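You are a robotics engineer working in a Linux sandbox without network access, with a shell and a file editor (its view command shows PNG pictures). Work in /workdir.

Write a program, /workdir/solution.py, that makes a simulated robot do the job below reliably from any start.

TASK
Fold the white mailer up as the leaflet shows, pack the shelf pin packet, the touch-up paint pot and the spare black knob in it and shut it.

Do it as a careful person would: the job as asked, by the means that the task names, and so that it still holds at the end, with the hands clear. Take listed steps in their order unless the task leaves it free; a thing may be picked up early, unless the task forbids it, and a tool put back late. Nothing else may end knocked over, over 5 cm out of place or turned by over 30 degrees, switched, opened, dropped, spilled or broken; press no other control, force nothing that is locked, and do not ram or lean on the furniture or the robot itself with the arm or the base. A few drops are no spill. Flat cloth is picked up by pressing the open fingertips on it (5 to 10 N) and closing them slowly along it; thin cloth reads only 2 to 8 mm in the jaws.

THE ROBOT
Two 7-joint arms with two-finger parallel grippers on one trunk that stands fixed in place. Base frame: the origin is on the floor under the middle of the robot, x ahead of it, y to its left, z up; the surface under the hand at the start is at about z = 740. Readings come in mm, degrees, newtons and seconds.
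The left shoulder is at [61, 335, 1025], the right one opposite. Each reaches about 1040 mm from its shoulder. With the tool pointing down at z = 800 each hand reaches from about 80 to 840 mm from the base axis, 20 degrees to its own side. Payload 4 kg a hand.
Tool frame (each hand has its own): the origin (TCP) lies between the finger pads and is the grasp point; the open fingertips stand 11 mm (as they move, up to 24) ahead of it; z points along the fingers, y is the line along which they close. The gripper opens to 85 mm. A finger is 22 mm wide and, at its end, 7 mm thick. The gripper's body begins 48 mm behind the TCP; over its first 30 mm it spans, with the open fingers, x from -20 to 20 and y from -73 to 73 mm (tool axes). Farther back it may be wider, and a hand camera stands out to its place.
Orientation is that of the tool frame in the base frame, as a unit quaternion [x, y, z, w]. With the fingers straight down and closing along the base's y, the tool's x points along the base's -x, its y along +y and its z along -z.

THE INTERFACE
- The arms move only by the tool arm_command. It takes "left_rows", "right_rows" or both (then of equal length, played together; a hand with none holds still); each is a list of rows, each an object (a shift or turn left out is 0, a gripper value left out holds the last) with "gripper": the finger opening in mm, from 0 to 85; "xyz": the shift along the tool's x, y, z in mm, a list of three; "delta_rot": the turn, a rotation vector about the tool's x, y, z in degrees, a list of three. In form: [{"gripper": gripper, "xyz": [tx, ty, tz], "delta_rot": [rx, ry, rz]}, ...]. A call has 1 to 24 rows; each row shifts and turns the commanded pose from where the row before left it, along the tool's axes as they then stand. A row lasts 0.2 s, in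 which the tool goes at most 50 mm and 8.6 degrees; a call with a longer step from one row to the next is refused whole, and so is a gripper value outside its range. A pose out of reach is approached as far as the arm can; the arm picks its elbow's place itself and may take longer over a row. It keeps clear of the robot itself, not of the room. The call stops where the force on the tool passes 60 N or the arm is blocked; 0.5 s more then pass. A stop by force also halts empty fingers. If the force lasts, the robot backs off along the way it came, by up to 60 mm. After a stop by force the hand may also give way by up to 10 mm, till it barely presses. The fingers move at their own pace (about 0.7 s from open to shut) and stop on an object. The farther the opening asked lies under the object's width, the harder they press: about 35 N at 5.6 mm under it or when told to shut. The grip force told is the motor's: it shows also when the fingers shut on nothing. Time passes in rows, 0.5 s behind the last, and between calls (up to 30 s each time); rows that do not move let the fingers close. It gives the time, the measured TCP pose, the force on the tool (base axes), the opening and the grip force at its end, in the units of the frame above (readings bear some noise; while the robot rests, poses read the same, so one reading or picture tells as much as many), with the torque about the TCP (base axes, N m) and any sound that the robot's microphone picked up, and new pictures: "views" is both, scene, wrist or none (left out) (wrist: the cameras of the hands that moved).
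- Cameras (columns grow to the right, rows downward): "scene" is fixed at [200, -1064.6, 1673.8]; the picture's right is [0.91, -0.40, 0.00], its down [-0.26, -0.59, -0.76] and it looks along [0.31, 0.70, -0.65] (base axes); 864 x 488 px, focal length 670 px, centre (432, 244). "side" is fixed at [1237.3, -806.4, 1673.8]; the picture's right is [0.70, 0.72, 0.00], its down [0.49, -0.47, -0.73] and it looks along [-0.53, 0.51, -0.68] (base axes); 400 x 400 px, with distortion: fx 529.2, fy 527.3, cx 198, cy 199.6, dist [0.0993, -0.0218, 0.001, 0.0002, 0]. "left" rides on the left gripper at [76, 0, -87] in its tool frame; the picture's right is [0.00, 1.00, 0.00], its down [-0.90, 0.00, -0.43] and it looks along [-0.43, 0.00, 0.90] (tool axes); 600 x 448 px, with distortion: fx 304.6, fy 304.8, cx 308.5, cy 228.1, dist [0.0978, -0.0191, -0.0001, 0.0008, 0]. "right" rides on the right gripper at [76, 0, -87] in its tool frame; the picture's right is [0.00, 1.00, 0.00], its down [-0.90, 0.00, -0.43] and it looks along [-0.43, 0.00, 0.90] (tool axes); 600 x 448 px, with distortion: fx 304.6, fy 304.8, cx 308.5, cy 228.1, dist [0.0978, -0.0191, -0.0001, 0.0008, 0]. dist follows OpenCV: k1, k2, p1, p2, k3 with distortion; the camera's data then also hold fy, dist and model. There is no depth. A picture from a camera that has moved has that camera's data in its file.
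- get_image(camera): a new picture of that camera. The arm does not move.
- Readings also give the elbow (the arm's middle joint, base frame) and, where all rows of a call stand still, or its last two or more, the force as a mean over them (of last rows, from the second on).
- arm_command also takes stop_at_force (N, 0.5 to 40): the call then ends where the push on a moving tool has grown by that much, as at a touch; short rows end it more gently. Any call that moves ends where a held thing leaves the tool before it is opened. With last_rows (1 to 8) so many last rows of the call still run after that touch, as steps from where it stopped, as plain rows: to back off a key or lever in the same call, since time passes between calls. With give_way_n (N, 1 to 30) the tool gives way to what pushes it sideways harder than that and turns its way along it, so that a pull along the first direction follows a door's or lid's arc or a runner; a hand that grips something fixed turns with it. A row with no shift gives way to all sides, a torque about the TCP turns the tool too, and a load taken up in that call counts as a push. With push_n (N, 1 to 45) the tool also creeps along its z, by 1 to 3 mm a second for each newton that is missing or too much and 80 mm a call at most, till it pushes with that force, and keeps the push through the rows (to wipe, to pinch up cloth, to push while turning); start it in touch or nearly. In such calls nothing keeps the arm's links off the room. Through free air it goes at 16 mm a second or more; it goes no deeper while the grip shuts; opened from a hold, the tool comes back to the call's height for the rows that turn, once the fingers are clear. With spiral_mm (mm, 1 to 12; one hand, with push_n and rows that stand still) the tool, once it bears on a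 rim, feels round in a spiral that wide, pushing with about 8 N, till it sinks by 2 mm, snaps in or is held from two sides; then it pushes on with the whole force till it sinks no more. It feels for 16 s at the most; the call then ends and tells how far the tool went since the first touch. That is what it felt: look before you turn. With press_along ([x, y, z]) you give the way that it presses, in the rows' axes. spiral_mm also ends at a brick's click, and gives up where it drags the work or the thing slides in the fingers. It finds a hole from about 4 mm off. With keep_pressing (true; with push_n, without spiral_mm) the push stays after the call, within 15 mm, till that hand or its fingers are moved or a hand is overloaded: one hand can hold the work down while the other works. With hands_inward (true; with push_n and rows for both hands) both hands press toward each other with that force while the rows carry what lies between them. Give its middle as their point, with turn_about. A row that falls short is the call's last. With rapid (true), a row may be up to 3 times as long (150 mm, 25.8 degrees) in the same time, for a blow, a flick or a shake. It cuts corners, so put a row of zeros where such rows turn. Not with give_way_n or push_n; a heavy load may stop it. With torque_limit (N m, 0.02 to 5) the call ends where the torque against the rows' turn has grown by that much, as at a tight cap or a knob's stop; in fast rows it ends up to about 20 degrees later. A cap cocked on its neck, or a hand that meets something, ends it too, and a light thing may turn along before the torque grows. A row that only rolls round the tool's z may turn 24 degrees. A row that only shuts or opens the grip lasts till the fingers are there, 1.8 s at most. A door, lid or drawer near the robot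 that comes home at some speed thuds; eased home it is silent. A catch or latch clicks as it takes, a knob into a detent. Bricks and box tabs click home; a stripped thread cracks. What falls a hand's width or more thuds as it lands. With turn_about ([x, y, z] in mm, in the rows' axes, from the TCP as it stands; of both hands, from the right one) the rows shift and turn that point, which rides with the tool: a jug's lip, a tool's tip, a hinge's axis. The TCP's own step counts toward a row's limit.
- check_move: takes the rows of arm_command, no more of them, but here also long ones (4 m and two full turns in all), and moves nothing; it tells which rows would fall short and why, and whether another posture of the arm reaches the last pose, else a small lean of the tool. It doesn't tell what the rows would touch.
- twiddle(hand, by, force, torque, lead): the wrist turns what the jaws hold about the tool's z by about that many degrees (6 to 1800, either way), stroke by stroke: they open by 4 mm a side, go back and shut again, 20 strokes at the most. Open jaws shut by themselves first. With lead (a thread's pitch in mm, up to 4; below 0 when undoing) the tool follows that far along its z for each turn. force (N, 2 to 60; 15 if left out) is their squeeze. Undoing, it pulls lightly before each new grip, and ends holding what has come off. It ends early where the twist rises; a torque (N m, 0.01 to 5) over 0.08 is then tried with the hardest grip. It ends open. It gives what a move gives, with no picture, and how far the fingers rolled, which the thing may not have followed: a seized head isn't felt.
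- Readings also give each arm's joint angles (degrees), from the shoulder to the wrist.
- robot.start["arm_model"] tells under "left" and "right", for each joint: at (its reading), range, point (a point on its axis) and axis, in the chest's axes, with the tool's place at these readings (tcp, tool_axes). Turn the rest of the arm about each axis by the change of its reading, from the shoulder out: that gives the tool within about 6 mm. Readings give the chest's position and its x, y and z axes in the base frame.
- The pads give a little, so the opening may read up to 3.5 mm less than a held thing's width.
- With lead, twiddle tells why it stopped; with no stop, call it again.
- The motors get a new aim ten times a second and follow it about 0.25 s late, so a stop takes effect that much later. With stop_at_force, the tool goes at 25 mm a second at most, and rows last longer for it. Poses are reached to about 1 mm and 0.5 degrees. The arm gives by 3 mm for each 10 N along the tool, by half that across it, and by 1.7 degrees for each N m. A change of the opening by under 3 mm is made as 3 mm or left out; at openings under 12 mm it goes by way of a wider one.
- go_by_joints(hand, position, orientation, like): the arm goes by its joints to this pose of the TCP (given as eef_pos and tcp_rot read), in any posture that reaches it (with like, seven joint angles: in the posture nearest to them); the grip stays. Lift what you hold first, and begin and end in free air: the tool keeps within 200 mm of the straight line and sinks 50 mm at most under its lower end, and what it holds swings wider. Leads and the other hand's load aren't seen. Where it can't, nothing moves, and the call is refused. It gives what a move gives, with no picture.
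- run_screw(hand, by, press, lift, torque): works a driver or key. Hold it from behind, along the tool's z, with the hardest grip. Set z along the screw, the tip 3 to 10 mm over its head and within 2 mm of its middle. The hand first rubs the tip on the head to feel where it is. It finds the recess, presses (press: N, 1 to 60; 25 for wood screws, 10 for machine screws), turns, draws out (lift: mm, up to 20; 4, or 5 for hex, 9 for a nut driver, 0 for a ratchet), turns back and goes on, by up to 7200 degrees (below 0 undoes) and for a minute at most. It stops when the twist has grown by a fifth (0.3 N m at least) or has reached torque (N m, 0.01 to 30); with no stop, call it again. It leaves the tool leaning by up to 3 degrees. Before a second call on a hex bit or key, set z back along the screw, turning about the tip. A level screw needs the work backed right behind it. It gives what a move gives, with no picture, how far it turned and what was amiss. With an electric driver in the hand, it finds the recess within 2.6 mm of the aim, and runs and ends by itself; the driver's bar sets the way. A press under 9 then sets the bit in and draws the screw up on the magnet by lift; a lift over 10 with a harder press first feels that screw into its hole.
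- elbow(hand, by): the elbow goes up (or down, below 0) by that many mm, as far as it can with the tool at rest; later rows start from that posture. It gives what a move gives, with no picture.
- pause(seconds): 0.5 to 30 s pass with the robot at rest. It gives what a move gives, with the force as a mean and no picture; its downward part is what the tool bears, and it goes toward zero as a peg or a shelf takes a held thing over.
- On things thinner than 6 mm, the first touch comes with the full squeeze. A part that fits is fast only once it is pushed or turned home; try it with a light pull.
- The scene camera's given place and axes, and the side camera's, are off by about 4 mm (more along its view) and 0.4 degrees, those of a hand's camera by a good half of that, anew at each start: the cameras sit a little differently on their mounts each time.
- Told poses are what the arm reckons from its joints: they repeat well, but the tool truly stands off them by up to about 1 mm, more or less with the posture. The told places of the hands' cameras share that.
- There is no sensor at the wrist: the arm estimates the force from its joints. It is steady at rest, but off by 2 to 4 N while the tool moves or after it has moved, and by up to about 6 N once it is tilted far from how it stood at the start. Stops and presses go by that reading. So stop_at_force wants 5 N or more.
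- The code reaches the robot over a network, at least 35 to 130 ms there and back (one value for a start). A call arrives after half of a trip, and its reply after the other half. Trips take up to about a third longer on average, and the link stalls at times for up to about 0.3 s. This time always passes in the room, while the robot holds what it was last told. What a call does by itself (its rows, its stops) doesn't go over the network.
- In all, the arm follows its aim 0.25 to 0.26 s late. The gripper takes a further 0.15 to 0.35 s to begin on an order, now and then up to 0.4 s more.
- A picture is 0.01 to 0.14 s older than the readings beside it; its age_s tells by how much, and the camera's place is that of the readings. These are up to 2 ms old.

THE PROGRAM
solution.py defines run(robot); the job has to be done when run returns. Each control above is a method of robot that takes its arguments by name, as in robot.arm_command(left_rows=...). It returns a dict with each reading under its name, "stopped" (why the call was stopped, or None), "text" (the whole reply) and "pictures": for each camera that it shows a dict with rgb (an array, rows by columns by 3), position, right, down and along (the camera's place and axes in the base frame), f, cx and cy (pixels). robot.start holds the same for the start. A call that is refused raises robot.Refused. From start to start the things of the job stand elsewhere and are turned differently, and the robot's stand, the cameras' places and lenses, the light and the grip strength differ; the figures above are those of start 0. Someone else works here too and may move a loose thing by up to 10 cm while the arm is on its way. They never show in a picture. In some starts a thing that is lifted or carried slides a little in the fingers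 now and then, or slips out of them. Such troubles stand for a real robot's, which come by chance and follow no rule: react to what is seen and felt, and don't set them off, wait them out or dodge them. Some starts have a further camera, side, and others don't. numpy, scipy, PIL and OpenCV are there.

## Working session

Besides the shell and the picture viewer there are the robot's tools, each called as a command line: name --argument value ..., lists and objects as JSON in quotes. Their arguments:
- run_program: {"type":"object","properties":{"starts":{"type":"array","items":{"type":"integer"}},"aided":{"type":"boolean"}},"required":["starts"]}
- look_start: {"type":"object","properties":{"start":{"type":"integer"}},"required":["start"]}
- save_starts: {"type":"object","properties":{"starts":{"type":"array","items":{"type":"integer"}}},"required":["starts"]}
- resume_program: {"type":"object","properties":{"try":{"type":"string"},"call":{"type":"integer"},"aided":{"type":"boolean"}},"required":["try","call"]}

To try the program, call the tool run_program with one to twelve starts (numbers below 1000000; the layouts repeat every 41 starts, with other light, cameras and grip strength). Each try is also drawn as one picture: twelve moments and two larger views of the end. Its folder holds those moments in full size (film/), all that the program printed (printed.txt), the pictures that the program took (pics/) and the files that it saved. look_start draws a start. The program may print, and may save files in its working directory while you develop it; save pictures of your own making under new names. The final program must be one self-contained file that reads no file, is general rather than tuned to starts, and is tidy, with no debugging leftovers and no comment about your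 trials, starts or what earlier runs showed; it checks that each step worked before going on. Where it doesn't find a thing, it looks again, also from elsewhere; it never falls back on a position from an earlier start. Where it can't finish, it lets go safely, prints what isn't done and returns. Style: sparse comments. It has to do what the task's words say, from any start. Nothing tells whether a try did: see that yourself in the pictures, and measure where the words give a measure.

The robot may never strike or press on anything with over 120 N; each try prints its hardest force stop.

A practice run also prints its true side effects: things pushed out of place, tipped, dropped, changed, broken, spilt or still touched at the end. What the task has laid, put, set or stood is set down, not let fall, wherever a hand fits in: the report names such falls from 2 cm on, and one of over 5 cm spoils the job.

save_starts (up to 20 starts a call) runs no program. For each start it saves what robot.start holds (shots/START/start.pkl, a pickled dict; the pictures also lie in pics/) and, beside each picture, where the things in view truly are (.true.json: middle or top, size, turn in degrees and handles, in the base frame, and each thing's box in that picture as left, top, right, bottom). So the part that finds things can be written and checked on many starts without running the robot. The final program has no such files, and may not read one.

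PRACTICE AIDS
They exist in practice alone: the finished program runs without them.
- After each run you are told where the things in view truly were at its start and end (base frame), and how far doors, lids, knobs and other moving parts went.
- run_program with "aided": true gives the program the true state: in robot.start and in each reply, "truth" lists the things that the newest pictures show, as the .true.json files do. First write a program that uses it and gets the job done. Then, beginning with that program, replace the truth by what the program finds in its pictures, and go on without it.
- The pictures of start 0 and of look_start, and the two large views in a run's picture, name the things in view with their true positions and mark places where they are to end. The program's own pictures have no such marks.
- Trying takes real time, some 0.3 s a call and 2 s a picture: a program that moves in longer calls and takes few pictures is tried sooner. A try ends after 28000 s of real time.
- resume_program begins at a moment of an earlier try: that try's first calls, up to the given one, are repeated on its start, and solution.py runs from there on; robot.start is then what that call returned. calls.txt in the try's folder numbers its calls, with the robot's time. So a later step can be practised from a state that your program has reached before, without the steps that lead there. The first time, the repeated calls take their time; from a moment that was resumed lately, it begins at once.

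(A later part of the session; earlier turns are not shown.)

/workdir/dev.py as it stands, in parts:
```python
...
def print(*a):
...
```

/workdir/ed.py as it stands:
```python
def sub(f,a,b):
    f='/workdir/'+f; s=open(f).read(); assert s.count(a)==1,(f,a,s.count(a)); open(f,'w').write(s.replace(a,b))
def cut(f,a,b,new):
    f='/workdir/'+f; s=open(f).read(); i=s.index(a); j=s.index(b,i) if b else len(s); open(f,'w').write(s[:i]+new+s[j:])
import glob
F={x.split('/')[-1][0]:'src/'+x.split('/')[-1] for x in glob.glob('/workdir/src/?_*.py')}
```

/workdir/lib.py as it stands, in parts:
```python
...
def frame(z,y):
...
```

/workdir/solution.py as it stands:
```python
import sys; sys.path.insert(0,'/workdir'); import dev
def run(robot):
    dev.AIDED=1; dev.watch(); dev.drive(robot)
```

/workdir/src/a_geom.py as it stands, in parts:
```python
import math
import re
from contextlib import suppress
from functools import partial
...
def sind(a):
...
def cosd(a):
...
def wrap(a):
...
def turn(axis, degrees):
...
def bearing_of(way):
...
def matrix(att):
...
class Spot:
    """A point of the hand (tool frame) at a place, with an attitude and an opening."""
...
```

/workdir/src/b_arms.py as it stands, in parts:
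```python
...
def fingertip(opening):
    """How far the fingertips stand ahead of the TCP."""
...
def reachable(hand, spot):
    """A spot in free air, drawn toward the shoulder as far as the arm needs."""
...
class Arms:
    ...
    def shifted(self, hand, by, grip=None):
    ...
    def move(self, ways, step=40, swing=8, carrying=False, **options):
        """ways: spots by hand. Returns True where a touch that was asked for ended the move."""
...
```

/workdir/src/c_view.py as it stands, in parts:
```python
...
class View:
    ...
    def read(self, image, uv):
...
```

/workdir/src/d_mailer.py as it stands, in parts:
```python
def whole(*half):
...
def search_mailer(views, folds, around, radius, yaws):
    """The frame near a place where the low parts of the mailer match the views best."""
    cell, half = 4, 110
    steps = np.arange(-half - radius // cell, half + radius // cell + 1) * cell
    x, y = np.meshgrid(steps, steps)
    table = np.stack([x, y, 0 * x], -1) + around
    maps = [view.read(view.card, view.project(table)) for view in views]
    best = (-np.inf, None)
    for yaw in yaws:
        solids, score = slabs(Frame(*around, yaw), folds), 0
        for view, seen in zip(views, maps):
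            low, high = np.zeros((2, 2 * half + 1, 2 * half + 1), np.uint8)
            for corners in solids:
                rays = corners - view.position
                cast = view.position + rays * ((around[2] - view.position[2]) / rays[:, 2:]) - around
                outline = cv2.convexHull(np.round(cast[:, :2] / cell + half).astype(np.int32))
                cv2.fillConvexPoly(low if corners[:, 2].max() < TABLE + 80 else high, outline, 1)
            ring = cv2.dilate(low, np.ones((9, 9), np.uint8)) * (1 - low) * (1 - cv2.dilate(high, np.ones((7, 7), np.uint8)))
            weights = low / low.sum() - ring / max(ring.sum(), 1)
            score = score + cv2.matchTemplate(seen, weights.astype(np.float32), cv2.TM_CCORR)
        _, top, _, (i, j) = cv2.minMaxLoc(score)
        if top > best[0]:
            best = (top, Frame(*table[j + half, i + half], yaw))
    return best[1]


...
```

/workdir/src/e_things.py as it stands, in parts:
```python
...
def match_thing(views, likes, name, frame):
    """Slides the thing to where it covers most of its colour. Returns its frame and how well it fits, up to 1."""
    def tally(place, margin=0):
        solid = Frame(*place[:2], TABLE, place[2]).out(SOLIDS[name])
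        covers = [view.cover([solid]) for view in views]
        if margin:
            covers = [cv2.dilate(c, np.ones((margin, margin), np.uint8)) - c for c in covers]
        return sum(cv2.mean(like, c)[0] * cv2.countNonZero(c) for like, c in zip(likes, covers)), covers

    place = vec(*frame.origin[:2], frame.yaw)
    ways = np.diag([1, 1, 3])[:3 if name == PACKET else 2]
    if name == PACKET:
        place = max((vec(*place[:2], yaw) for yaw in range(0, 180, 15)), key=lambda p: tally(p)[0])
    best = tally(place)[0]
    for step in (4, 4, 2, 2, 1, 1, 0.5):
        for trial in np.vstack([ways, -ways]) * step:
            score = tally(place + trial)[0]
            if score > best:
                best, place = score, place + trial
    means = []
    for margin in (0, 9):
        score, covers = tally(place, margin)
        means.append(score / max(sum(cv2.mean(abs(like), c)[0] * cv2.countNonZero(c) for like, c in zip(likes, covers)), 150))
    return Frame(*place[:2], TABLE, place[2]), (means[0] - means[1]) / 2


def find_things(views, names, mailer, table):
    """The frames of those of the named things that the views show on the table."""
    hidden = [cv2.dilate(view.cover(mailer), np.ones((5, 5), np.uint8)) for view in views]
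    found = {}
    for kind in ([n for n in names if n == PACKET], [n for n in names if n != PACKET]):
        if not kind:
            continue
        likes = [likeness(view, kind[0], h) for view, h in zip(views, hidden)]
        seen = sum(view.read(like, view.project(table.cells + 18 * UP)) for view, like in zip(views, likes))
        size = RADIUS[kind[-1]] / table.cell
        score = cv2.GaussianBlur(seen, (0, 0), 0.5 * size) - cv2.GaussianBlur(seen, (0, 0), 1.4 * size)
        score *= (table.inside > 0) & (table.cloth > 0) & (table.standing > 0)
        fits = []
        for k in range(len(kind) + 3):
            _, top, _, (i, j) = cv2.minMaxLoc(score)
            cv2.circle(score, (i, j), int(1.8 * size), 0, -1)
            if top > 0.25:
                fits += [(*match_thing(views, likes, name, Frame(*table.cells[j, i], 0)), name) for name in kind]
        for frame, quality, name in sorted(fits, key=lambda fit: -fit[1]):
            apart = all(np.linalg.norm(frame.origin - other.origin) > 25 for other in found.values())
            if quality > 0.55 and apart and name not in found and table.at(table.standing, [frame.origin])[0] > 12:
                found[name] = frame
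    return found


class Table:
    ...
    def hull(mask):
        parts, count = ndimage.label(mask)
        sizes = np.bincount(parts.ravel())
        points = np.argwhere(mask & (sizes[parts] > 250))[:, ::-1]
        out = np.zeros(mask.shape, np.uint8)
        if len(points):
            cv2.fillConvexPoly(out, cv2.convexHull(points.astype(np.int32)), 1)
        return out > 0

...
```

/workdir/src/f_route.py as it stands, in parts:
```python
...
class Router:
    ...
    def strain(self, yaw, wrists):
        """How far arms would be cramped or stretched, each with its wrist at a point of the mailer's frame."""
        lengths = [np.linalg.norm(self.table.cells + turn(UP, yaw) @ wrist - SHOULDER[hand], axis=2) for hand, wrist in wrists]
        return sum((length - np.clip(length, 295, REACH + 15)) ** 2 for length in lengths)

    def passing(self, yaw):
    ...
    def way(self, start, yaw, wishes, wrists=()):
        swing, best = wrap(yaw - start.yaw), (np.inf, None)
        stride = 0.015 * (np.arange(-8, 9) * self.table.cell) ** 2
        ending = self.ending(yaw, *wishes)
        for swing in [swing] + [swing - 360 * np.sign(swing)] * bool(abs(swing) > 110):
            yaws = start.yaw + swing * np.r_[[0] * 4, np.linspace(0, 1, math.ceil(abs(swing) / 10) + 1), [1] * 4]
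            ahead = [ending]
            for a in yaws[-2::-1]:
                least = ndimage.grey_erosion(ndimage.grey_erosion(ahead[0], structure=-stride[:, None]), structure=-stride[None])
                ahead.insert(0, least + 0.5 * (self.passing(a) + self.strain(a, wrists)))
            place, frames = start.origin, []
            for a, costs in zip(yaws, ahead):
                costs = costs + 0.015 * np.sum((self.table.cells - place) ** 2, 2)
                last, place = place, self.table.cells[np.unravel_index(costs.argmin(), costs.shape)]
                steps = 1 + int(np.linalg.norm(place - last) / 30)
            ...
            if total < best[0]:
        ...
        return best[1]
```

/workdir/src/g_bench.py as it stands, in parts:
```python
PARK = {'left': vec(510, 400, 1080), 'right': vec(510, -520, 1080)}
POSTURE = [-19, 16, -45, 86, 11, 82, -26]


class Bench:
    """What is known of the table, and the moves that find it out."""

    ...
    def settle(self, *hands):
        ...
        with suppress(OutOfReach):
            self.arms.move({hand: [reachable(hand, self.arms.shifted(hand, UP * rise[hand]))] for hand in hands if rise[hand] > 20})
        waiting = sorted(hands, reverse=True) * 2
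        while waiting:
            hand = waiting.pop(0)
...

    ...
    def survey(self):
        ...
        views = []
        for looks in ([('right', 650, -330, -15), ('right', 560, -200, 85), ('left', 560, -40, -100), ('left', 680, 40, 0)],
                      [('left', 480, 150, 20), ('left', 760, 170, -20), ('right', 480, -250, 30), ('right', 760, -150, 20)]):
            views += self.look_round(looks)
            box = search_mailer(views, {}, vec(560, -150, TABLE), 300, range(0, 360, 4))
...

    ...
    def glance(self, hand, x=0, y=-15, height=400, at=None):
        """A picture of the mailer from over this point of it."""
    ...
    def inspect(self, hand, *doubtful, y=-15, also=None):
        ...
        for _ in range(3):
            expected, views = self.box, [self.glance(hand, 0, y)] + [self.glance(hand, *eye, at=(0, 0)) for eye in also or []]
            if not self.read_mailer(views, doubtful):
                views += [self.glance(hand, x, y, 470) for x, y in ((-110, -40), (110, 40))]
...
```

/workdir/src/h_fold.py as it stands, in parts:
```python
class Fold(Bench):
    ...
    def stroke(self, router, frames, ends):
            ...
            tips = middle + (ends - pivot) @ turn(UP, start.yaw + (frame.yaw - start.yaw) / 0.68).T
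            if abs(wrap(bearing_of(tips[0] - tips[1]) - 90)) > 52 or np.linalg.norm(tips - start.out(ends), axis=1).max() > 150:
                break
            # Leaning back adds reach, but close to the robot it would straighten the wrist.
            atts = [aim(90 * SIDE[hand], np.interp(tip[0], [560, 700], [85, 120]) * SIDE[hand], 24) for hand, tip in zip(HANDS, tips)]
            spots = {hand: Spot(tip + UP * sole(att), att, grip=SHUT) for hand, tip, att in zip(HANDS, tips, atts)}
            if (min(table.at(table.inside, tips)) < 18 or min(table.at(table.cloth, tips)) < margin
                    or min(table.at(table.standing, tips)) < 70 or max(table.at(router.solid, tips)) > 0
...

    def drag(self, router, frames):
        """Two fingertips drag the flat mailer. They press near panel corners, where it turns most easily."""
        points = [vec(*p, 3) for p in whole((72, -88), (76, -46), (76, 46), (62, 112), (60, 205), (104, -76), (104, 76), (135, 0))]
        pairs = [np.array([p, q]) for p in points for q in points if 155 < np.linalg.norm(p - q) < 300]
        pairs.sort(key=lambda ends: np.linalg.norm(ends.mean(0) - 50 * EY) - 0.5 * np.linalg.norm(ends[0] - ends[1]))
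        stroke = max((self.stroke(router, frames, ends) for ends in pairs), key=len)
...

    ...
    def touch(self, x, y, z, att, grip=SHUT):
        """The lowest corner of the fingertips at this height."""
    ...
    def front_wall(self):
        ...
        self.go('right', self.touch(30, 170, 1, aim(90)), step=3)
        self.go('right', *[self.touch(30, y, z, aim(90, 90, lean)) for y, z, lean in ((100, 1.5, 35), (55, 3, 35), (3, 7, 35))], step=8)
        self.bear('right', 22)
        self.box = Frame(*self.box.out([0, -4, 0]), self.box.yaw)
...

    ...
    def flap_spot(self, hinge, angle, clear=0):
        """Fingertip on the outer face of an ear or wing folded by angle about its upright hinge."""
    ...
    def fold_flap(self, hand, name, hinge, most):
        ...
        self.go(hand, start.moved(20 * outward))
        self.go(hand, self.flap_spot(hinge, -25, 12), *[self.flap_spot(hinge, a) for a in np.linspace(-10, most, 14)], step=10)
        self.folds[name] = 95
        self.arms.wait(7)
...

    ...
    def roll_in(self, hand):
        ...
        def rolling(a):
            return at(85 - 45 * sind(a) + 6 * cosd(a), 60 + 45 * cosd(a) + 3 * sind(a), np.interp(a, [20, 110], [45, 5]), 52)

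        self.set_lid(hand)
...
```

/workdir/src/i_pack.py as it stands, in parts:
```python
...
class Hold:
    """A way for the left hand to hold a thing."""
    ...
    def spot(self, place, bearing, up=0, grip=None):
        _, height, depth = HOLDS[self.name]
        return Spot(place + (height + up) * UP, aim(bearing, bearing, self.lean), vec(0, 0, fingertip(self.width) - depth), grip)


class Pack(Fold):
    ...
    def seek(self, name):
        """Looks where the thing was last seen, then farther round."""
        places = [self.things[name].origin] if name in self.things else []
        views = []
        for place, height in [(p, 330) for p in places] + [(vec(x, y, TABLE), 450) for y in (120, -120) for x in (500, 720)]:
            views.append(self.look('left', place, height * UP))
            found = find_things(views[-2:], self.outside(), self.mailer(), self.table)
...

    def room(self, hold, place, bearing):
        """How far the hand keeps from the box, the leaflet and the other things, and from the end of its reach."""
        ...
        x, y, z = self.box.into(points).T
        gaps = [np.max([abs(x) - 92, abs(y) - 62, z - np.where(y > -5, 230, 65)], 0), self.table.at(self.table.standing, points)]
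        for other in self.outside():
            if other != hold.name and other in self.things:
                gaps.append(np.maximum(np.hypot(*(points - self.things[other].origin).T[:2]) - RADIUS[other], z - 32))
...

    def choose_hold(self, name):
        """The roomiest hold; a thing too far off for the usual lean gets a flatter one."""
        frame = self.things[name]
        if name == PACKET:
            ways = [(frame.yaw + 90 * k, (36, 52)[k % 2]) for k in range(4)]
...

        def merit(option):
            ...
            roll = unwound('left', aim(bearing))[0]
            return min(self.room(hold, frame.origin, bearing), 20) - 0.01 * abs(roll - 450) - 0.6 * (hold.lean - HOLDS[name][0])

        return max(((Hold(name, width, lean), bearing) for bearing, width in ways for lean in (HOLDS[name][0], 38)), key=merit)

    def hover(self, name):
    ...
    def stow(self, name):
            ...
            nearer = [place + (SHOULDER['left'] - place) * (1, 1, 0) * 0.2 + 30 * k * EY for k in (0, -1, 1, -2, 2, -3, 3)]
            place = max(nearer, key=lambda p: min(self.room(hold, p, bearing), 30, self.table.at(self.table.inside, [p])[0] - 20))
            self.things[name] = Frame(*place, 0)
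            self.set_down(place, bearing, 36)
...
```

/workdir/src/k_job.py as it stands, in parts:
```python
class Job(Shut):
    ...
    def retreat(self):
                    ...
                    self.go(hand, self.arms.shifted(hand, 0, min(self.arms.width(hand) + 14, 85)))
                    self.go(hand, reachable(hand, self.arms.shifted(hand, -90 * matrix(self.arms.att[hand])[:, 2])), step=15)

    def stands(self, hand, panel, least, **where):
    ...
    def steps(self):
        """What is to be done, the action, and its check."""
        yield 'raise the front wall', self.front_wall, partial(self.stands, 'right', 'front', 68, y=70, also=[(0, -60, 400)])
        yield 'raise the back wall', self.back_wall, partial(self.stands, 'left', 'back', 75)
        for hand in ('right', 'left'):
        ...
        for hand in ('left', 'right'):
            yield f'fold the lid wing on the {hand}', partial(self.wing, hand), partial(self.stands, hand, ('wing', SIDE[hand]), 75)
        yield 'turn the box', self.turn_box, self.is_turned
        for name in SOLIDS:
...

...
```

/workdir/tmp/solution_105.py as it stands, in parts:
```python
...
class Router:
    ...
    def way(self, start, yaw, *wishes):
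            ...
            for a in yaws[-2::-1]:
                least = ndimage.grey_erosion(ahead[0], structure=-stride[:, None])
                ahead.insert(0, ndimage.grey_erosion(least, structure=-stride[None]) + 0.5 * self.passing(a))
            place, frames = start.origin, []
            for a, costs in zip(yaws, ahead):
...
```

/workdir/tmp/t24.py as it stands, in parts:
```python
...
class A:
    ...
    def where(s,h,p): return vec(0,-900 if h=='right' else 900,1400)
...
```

```bash
cd /workdir && cat src/[a-z]_*.py > tmp/before.py && ./R - <<'E'
from ed import *
sub(F['a'],'import math\nimport re\n','"""Folds a flat roll-end mailer with two hands, packs three things in it and shuts it, by the hand cameras alone."""\nimport math\nimport re\n')
sub(F['d'],"""            ring = cv2.dilate(low, np.ones((9, 9), np.uint8)) * (1 - low) * (1 - cv2.dilate(high, np.ones((7, 7), np.uint8)))
""","""            ring = (cv2.dilate(low, np.ones((9, 9), np.uint8)) * (1 - low)
                    * (1 - cv2.dilate(high, np.ones((7, 7), np.uint8))))
""")
sub(F['e'],"""        means.append(score / max(sum(cv2.mean(abs(like), c)[0] * cv2.countNonZero(c) for like, c in zip(likes, covers)), 150))
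""","""        area = sum(cv2.mean(abs(like), c)[0] * cv2.countNonZero(c) for like, c in zip(likes, covers))
        means.append(score / max(area, 150))
""")
sub(F['f'],"""        lengths = [np.linalg.norm(self.table.cells + turn(UP, yaw) @ wrist - SHOULDER[hand], axis=2) for hand, wrist in wrists]
""","""        lengths = [np.linalg.norm(self.table.cells + turn(UP, yaw) @ wrist - SHOULDER[hand], axis=2)
                   for hand, wrist in wrists]
""")
sub(F['f'],"""                least = ndimage.grey_erosion(ndimage.grey_erosion(ahead[0], structure=-stride[:, None]), structure=-stride[None])
""","""                least = ndimage.grey_erosion(ahead[0], structure=-stride[:, None])
                least = ndimage.grey_erosion(least, structure=-stride[None])
""")
sub(F['g'],"""            self.arms.move({hand: [reachable(hand, self.arms.shifted(hand, UP * rise[hand]))] for hand in hands if rise[hand] > 20})
""","""            self.arms.move({hand: [reachable(hand, self.arms.shifted(hand, UP * rise[hand]))]
                            for hand in hands if rise[hand] > 20})
""")
sub(F['g'],"""        for looks in ([('right', 650, -330, -15), ('right', 560, -200, 85), ('left', 560, -40, -100), ('left', 680, 40, 0)],
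                      [('left', 480, 150, 20), ('left', 760, 170, -20), ('right', 480, -250, 30), ('right', 760, -150, 20)]):
""","""        for looks in ROUNDS:
""")
sub(F['g'],"""POSTURE = [-19, 16, -45, 86, 11, 82, -26]
""","""POSTURE = [-19, 16, -45, 86, 11, 82, -26]
# Two rounds of looks over the table: the hand, where it looks, and its camera's bearing.
ROUNDS = ([('right', 650, -330, -15), ('right', 560, -200, 85), ('left', 560, -40, -100), ('left', 680, 40, 0)],
          [('left', 480, 150, 20), ('left', 760, 170, -20), ('right', 480, -250, 30), ('right', 760, -150, 20)])
""")
sub(F['g'],"""            expected, views = self.box, [self.glance(hand, 0, y)] + [self.glance(hand, *eye, at=(0, 0)) for eye in also or []]
""","""            expected = self.box
            views = [self.glance(hand, 0, y)] + [self.glance(hand, *eye, at=(0, 0)) for eye in also or []]
""")
sub(F['h'],"""            if abs(wrap(bearing_of(tips[0] - tips[1]) - 90)) > 52 or np.linalg.norm(tips - start.out(ends), axis=1).max() > 150:
""","""            if (abs(wrap(bearing_of(tips[0] - tips[1]) - 90)) > 52
                    or np.linalg.norm(tips - start.out(ends), axis=1).max() > 150):
""")
sub(F['h'],"""np.interp(tip[0], [560, 700], [85, 120]) * SIDE[hand], 24) for hand, tip in zip(HANDS, tips)]
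""","""np.interp(tip[0], [560, 700], [85, 120]) * SIDE[hand], 24)
                    for hand, tip in zip(HANDS, tips)]
""")
sub(F['h'],"""        points = [vec(*p, 3) for p in whole((72, -88), (76, -46), (76, 46), (62, 112), (60, 205), (104, -76), (104, 76), (135, 0))]
""","""        points = [vec(*p, 3) for p in whole((72, -88), (76, -46), (76, 46), (62, 112), (60, 205),
                                            (104, -76), (104, 76), (135, 0))]
""")
sub(F['h'],"""        self.go('right', *[self.touch(30, y, z, aim(90, 90, lean)) for y, z, lean in ((100, 1.5, 35), (55, 3, 35), (3, 7, 35))], step=8)
""","""        self.go('right', *[self.touch(30, y, z, aim(90, 90, 35)) for y, z in ((100, 1.5), (55, 3), (3, 7))], step=8)
""")
sub(F['h'],"""        self.go(hand, self.flap_spot(hinge, -25, 12), *[self.flap_spot(hinge, a) for a in np.linspace(-10, most, 14)], step=10)
""","""        sweep = [self.flap_spot(hinge, a) for a in np.linspace(-10, most, 14)]
        self.go(hand, self.flap_spot(hinge, -25, 12), *sweep, step=10)
""")
sub(F['h'],"""            return at(85 - 45 * sind(a) + 6 * cosd(a), 60 + 45 * cosd(a) + 3 * sind(a), np.interp(a, [20, 110], [45, 5]), 52)
""","""            lean = np.interp(a, [20, 110], [45, 5])
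            return at(85 - 45 * sind(a) + 6 * cosd(a), 60 + 45 * cosd(a) + 3 * sind(a), lean, 52)
""")
sub(F['i'],"""        return Spot(place + (height + up) * UP, aim(bearing, bearing, self.lean), vec(0, 0, fingertip(self.width) - depth), grip)
""","""        point = vec(0, 0, fingertip(self.width) - depth)
        return Spot(place + (height + up) * UP, aim(bearing, bearing, self.lean), point, grip)
""")
sub(F['i'],"""        places = [self.things[name].origin] if name in self.things else []
        views = []
        for place, height in [(p, 330) for p in places] + [(vec(x, y, TABLE), 450) for y in (120, -120) for x in (500, 720)]:
""","""        last = [(self.things[name].origin, 330)] if name in self.things else []
        views = []
        for place, height in last + [(vec(x, y, TABLE), 450) for y in (120, -120) for x in (500, 720)]:
""")
sub(F['i'],"""z - np.where(y > -5, 230, 65)], 0), self.table.at(self.table.standing, points)]
""","""z - np.where(y > -5, 230, 65)], 0),
                self.table.at(self.table.standing, points)]
""")
sub(F['i'],"""            return min(self.room(hold, frame.origin, bearing), 20) - 0.01 * abs(roll - 450) - 0.6 * (hold.lean - HOLDS[name][0])

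        return max(((Hold(name, width, lean), bearing) for bearing, width in ways for lean in (HOLDS[name][0], 38)), key=merit)
""","""            return min(self.room(hold, frame.origin, bearing), 20) - 0.01 * abs(roll - 450) - 0.6 * (hold.lean - usual)

        return max(((Hold(name, width, lean), bearing) for bearing, width in ways for lean in (usual, 38)), key=merit)
""")
sub(F['i'],"""        frame = self.things[name]
        if name == PACKET:""","""        frame, usual = self.things[name], HOLDS[name][0]
        if name == PACKET:""")
sub(F['i'],"""            place = max(nearer, key=lambda p: min(self.room(hold, p, bearing), 30, self.table.at(self.table.inside, [p])[0] - 20))
""","""            inside = partial(self.table.at, self.table.inside)
            place = max(nearer, key=lambda p: min(self.room(hold, p, bearing), 30, inside([p])[0] - 20))
""")
sub(F['k'],"""                    self.go(hand, reachable(hand, self.arms.shifted(hand, -90 * matrix(self.arms.att[hand])[:, 2])), step=15)
""","""                    back = self.arms.shifted(hand, -90 * matrix(self.arms.att[hand])[:, 2])
                    self.go(hand, reachable(hand, back), step=15)
""")
sub(F['k'],"""        yield 'raise the front wall', self.front_wall, partial(self.stands, 'right', 'front', 68, y=70, also=[(0, -60, 400)])
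""","""        yield ('raise the front wall', self.front_wall,
               partial(self.stands, 'right', 'front', 68, y=70, also=[(0, -60, 400)]))
""")
sub(F['k'],"""            yield f'fold the lid wing on the {hand}', partial(self.wing, hand), partial(self.stands, hand, ('wing', SIDE[hand]), 75)
""","""            yield (f'fold the lid wing on the {hand}', partial(self.wing, hand),
                   partial(self.stands, hand, ('wing', SIDE[hand]), 75))
""")
E
./B; python -m pyflakes solution.py; python -c "import ast;ast.parse(open('solution.py').read())"; awk 'length>124' solution.py | wc -l; diff tmp/before.py solution.py | grep -c '^[<>]'; grep -n "open(\|pickle\|truth\|dev\b\|/workdir" solution.py; head -14 solution.py; tail -20 solution.py; cp solution.py tmp/solution_118.py
```

```text
1608 solution.py
0
70
"""Folds a flat roll-end mailer with two hands, packs three things in it and shuts it, by the hand cameras alone."""
import math
import re
from contextlib import suppress
from functools import partial

import cv2
import numpy as np
from scipy import ndimage, optimize
from scipy.spatial.transform import Rotation

HANDS = ('left', 'right')
EX, EY, UP = np.eye(3)
TABLE = 740
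            if check():
                return
        raise Failed(f'five tries to {what} did not hold')


def run(robot):
    job = Job(robot)
    steps = list(job.steps())
    try:
        job.settle(*HANDS)
        job.survey()
        while steps:
            job.achieve(*steps[0])
            steps.pop(0)
        print('The mailer is folded, packed and shut.')
    except Exception as trouble:
        print(f'Stopped: {trouble}. Not done:', ', '.join(step[0] for step in steps))
        job.retreat()
    with suppress(*job.troubles):
        job.settle(*HANDS)
python3.13: No module named pyflakes
```

```bash
cd /workdir && cat > tmp/lint.py <<'E'
import ast,symtable,builtins,re,collections
src=open('/workdir/solution.py').read(); tree=ast.parse(src); top=symtable.symtable(src,'s','exec')
G={s.get_name() for s in top.get_symbols() if s.is_assigned() or s.is_imported() or s.is_namespace()}
def walk(t):
    yield t
    for c in t.get_children(): yield from walk(c)
used=set()
for t in walk(top):
    for s in t.get_symbols():
        n=s.get_name()
        if s.is_global() and s.is_referenced():
            used.add(n)
            if n not in G and not hasattr(builtins,n): print('undefined',n,t.get_name())
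print('unused globals',G-used)
for f in ast.walk(tree):
    if isinstance(f,ast.FunctionDef):
        loads={n.id for n in ast.walk(f) if isinstance(n,ast.Name) and isinstance(n.ctx,ast.Load)}
        stores={n.id for n in ast.walk(f) if isinstance(n,ast.Name) and isinstance(n.ctx,ast.Store)}|{a.arg for a in f.args.args}
        u=stores-loads-{'_','self'}
        if u: print('unused local',f.name,u)
attrs=collections.Counter(n.attr for n in ast.walk(tree) if isinstance(n,ast.Attribute) and isinstance(n.ctx,ast.Load))
for c in tree.body:
    if isinstance(c,ast.ClassDef):
        for f in c.body:
            if isinstance(f,ast.FunctionDef) and not f.name.startswith('__') and not attrs[f.name]: print('unused method',c.name,f.name)
st={n.attr for n in ast.walk(tree) if isinstance(n,ast.Attribute) and isinstance(n.ctx,ast.Store)}
print('unread attrs',{a for a in st if not attrs[a]})
defs={f.name for f in ast.walk(tree) if isinstance(f,ast.FunctionDef)}|st|{t.id for c in tree.body if isinstance(c,ast.ClassDef) for a in c.body if isinstance(a,ast.Assign) for t in ast.walk(a) if isinstance(t,ast.Name)}
print('unknown self attrs',{n.attr for n in ast.walk(tree) if isinstance(n,ast.Attribute) and isinstance(n.value,ast.Name) and n.value.id in('self','job') and n.attr not in defs})
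E
python tmp/lint.py; sed -i 's/python -m pyflakes solution.py 2>\/dev\/null/python tmp\/lint.py/' B
```

```text
unused globals {'rim', 'run'}
unused local find_things {'k'}
unused local hull {'count'}
unread attrs set()
unknown self attrs set()
```

```bash
cd /workdir && ./R - <<'E'
from ed import *
sub(F['e'],"for k in range(len(kind) + 3):","for _ in range(len(kind) + 3):")
sub(F['e'],"parts, count = ndimage.label(mask)","parts, _ = ndimage.label(mask)")
E
./B; cp solution.py tmp/solution_118.py; md5sum solution.py
```

```text
unused globals {'rim', 'run'}
unread attrs set()
unknown self attrs set()
1608 solution.py
fec4a426b6830ab47e58b72182dee339  solution.py
```

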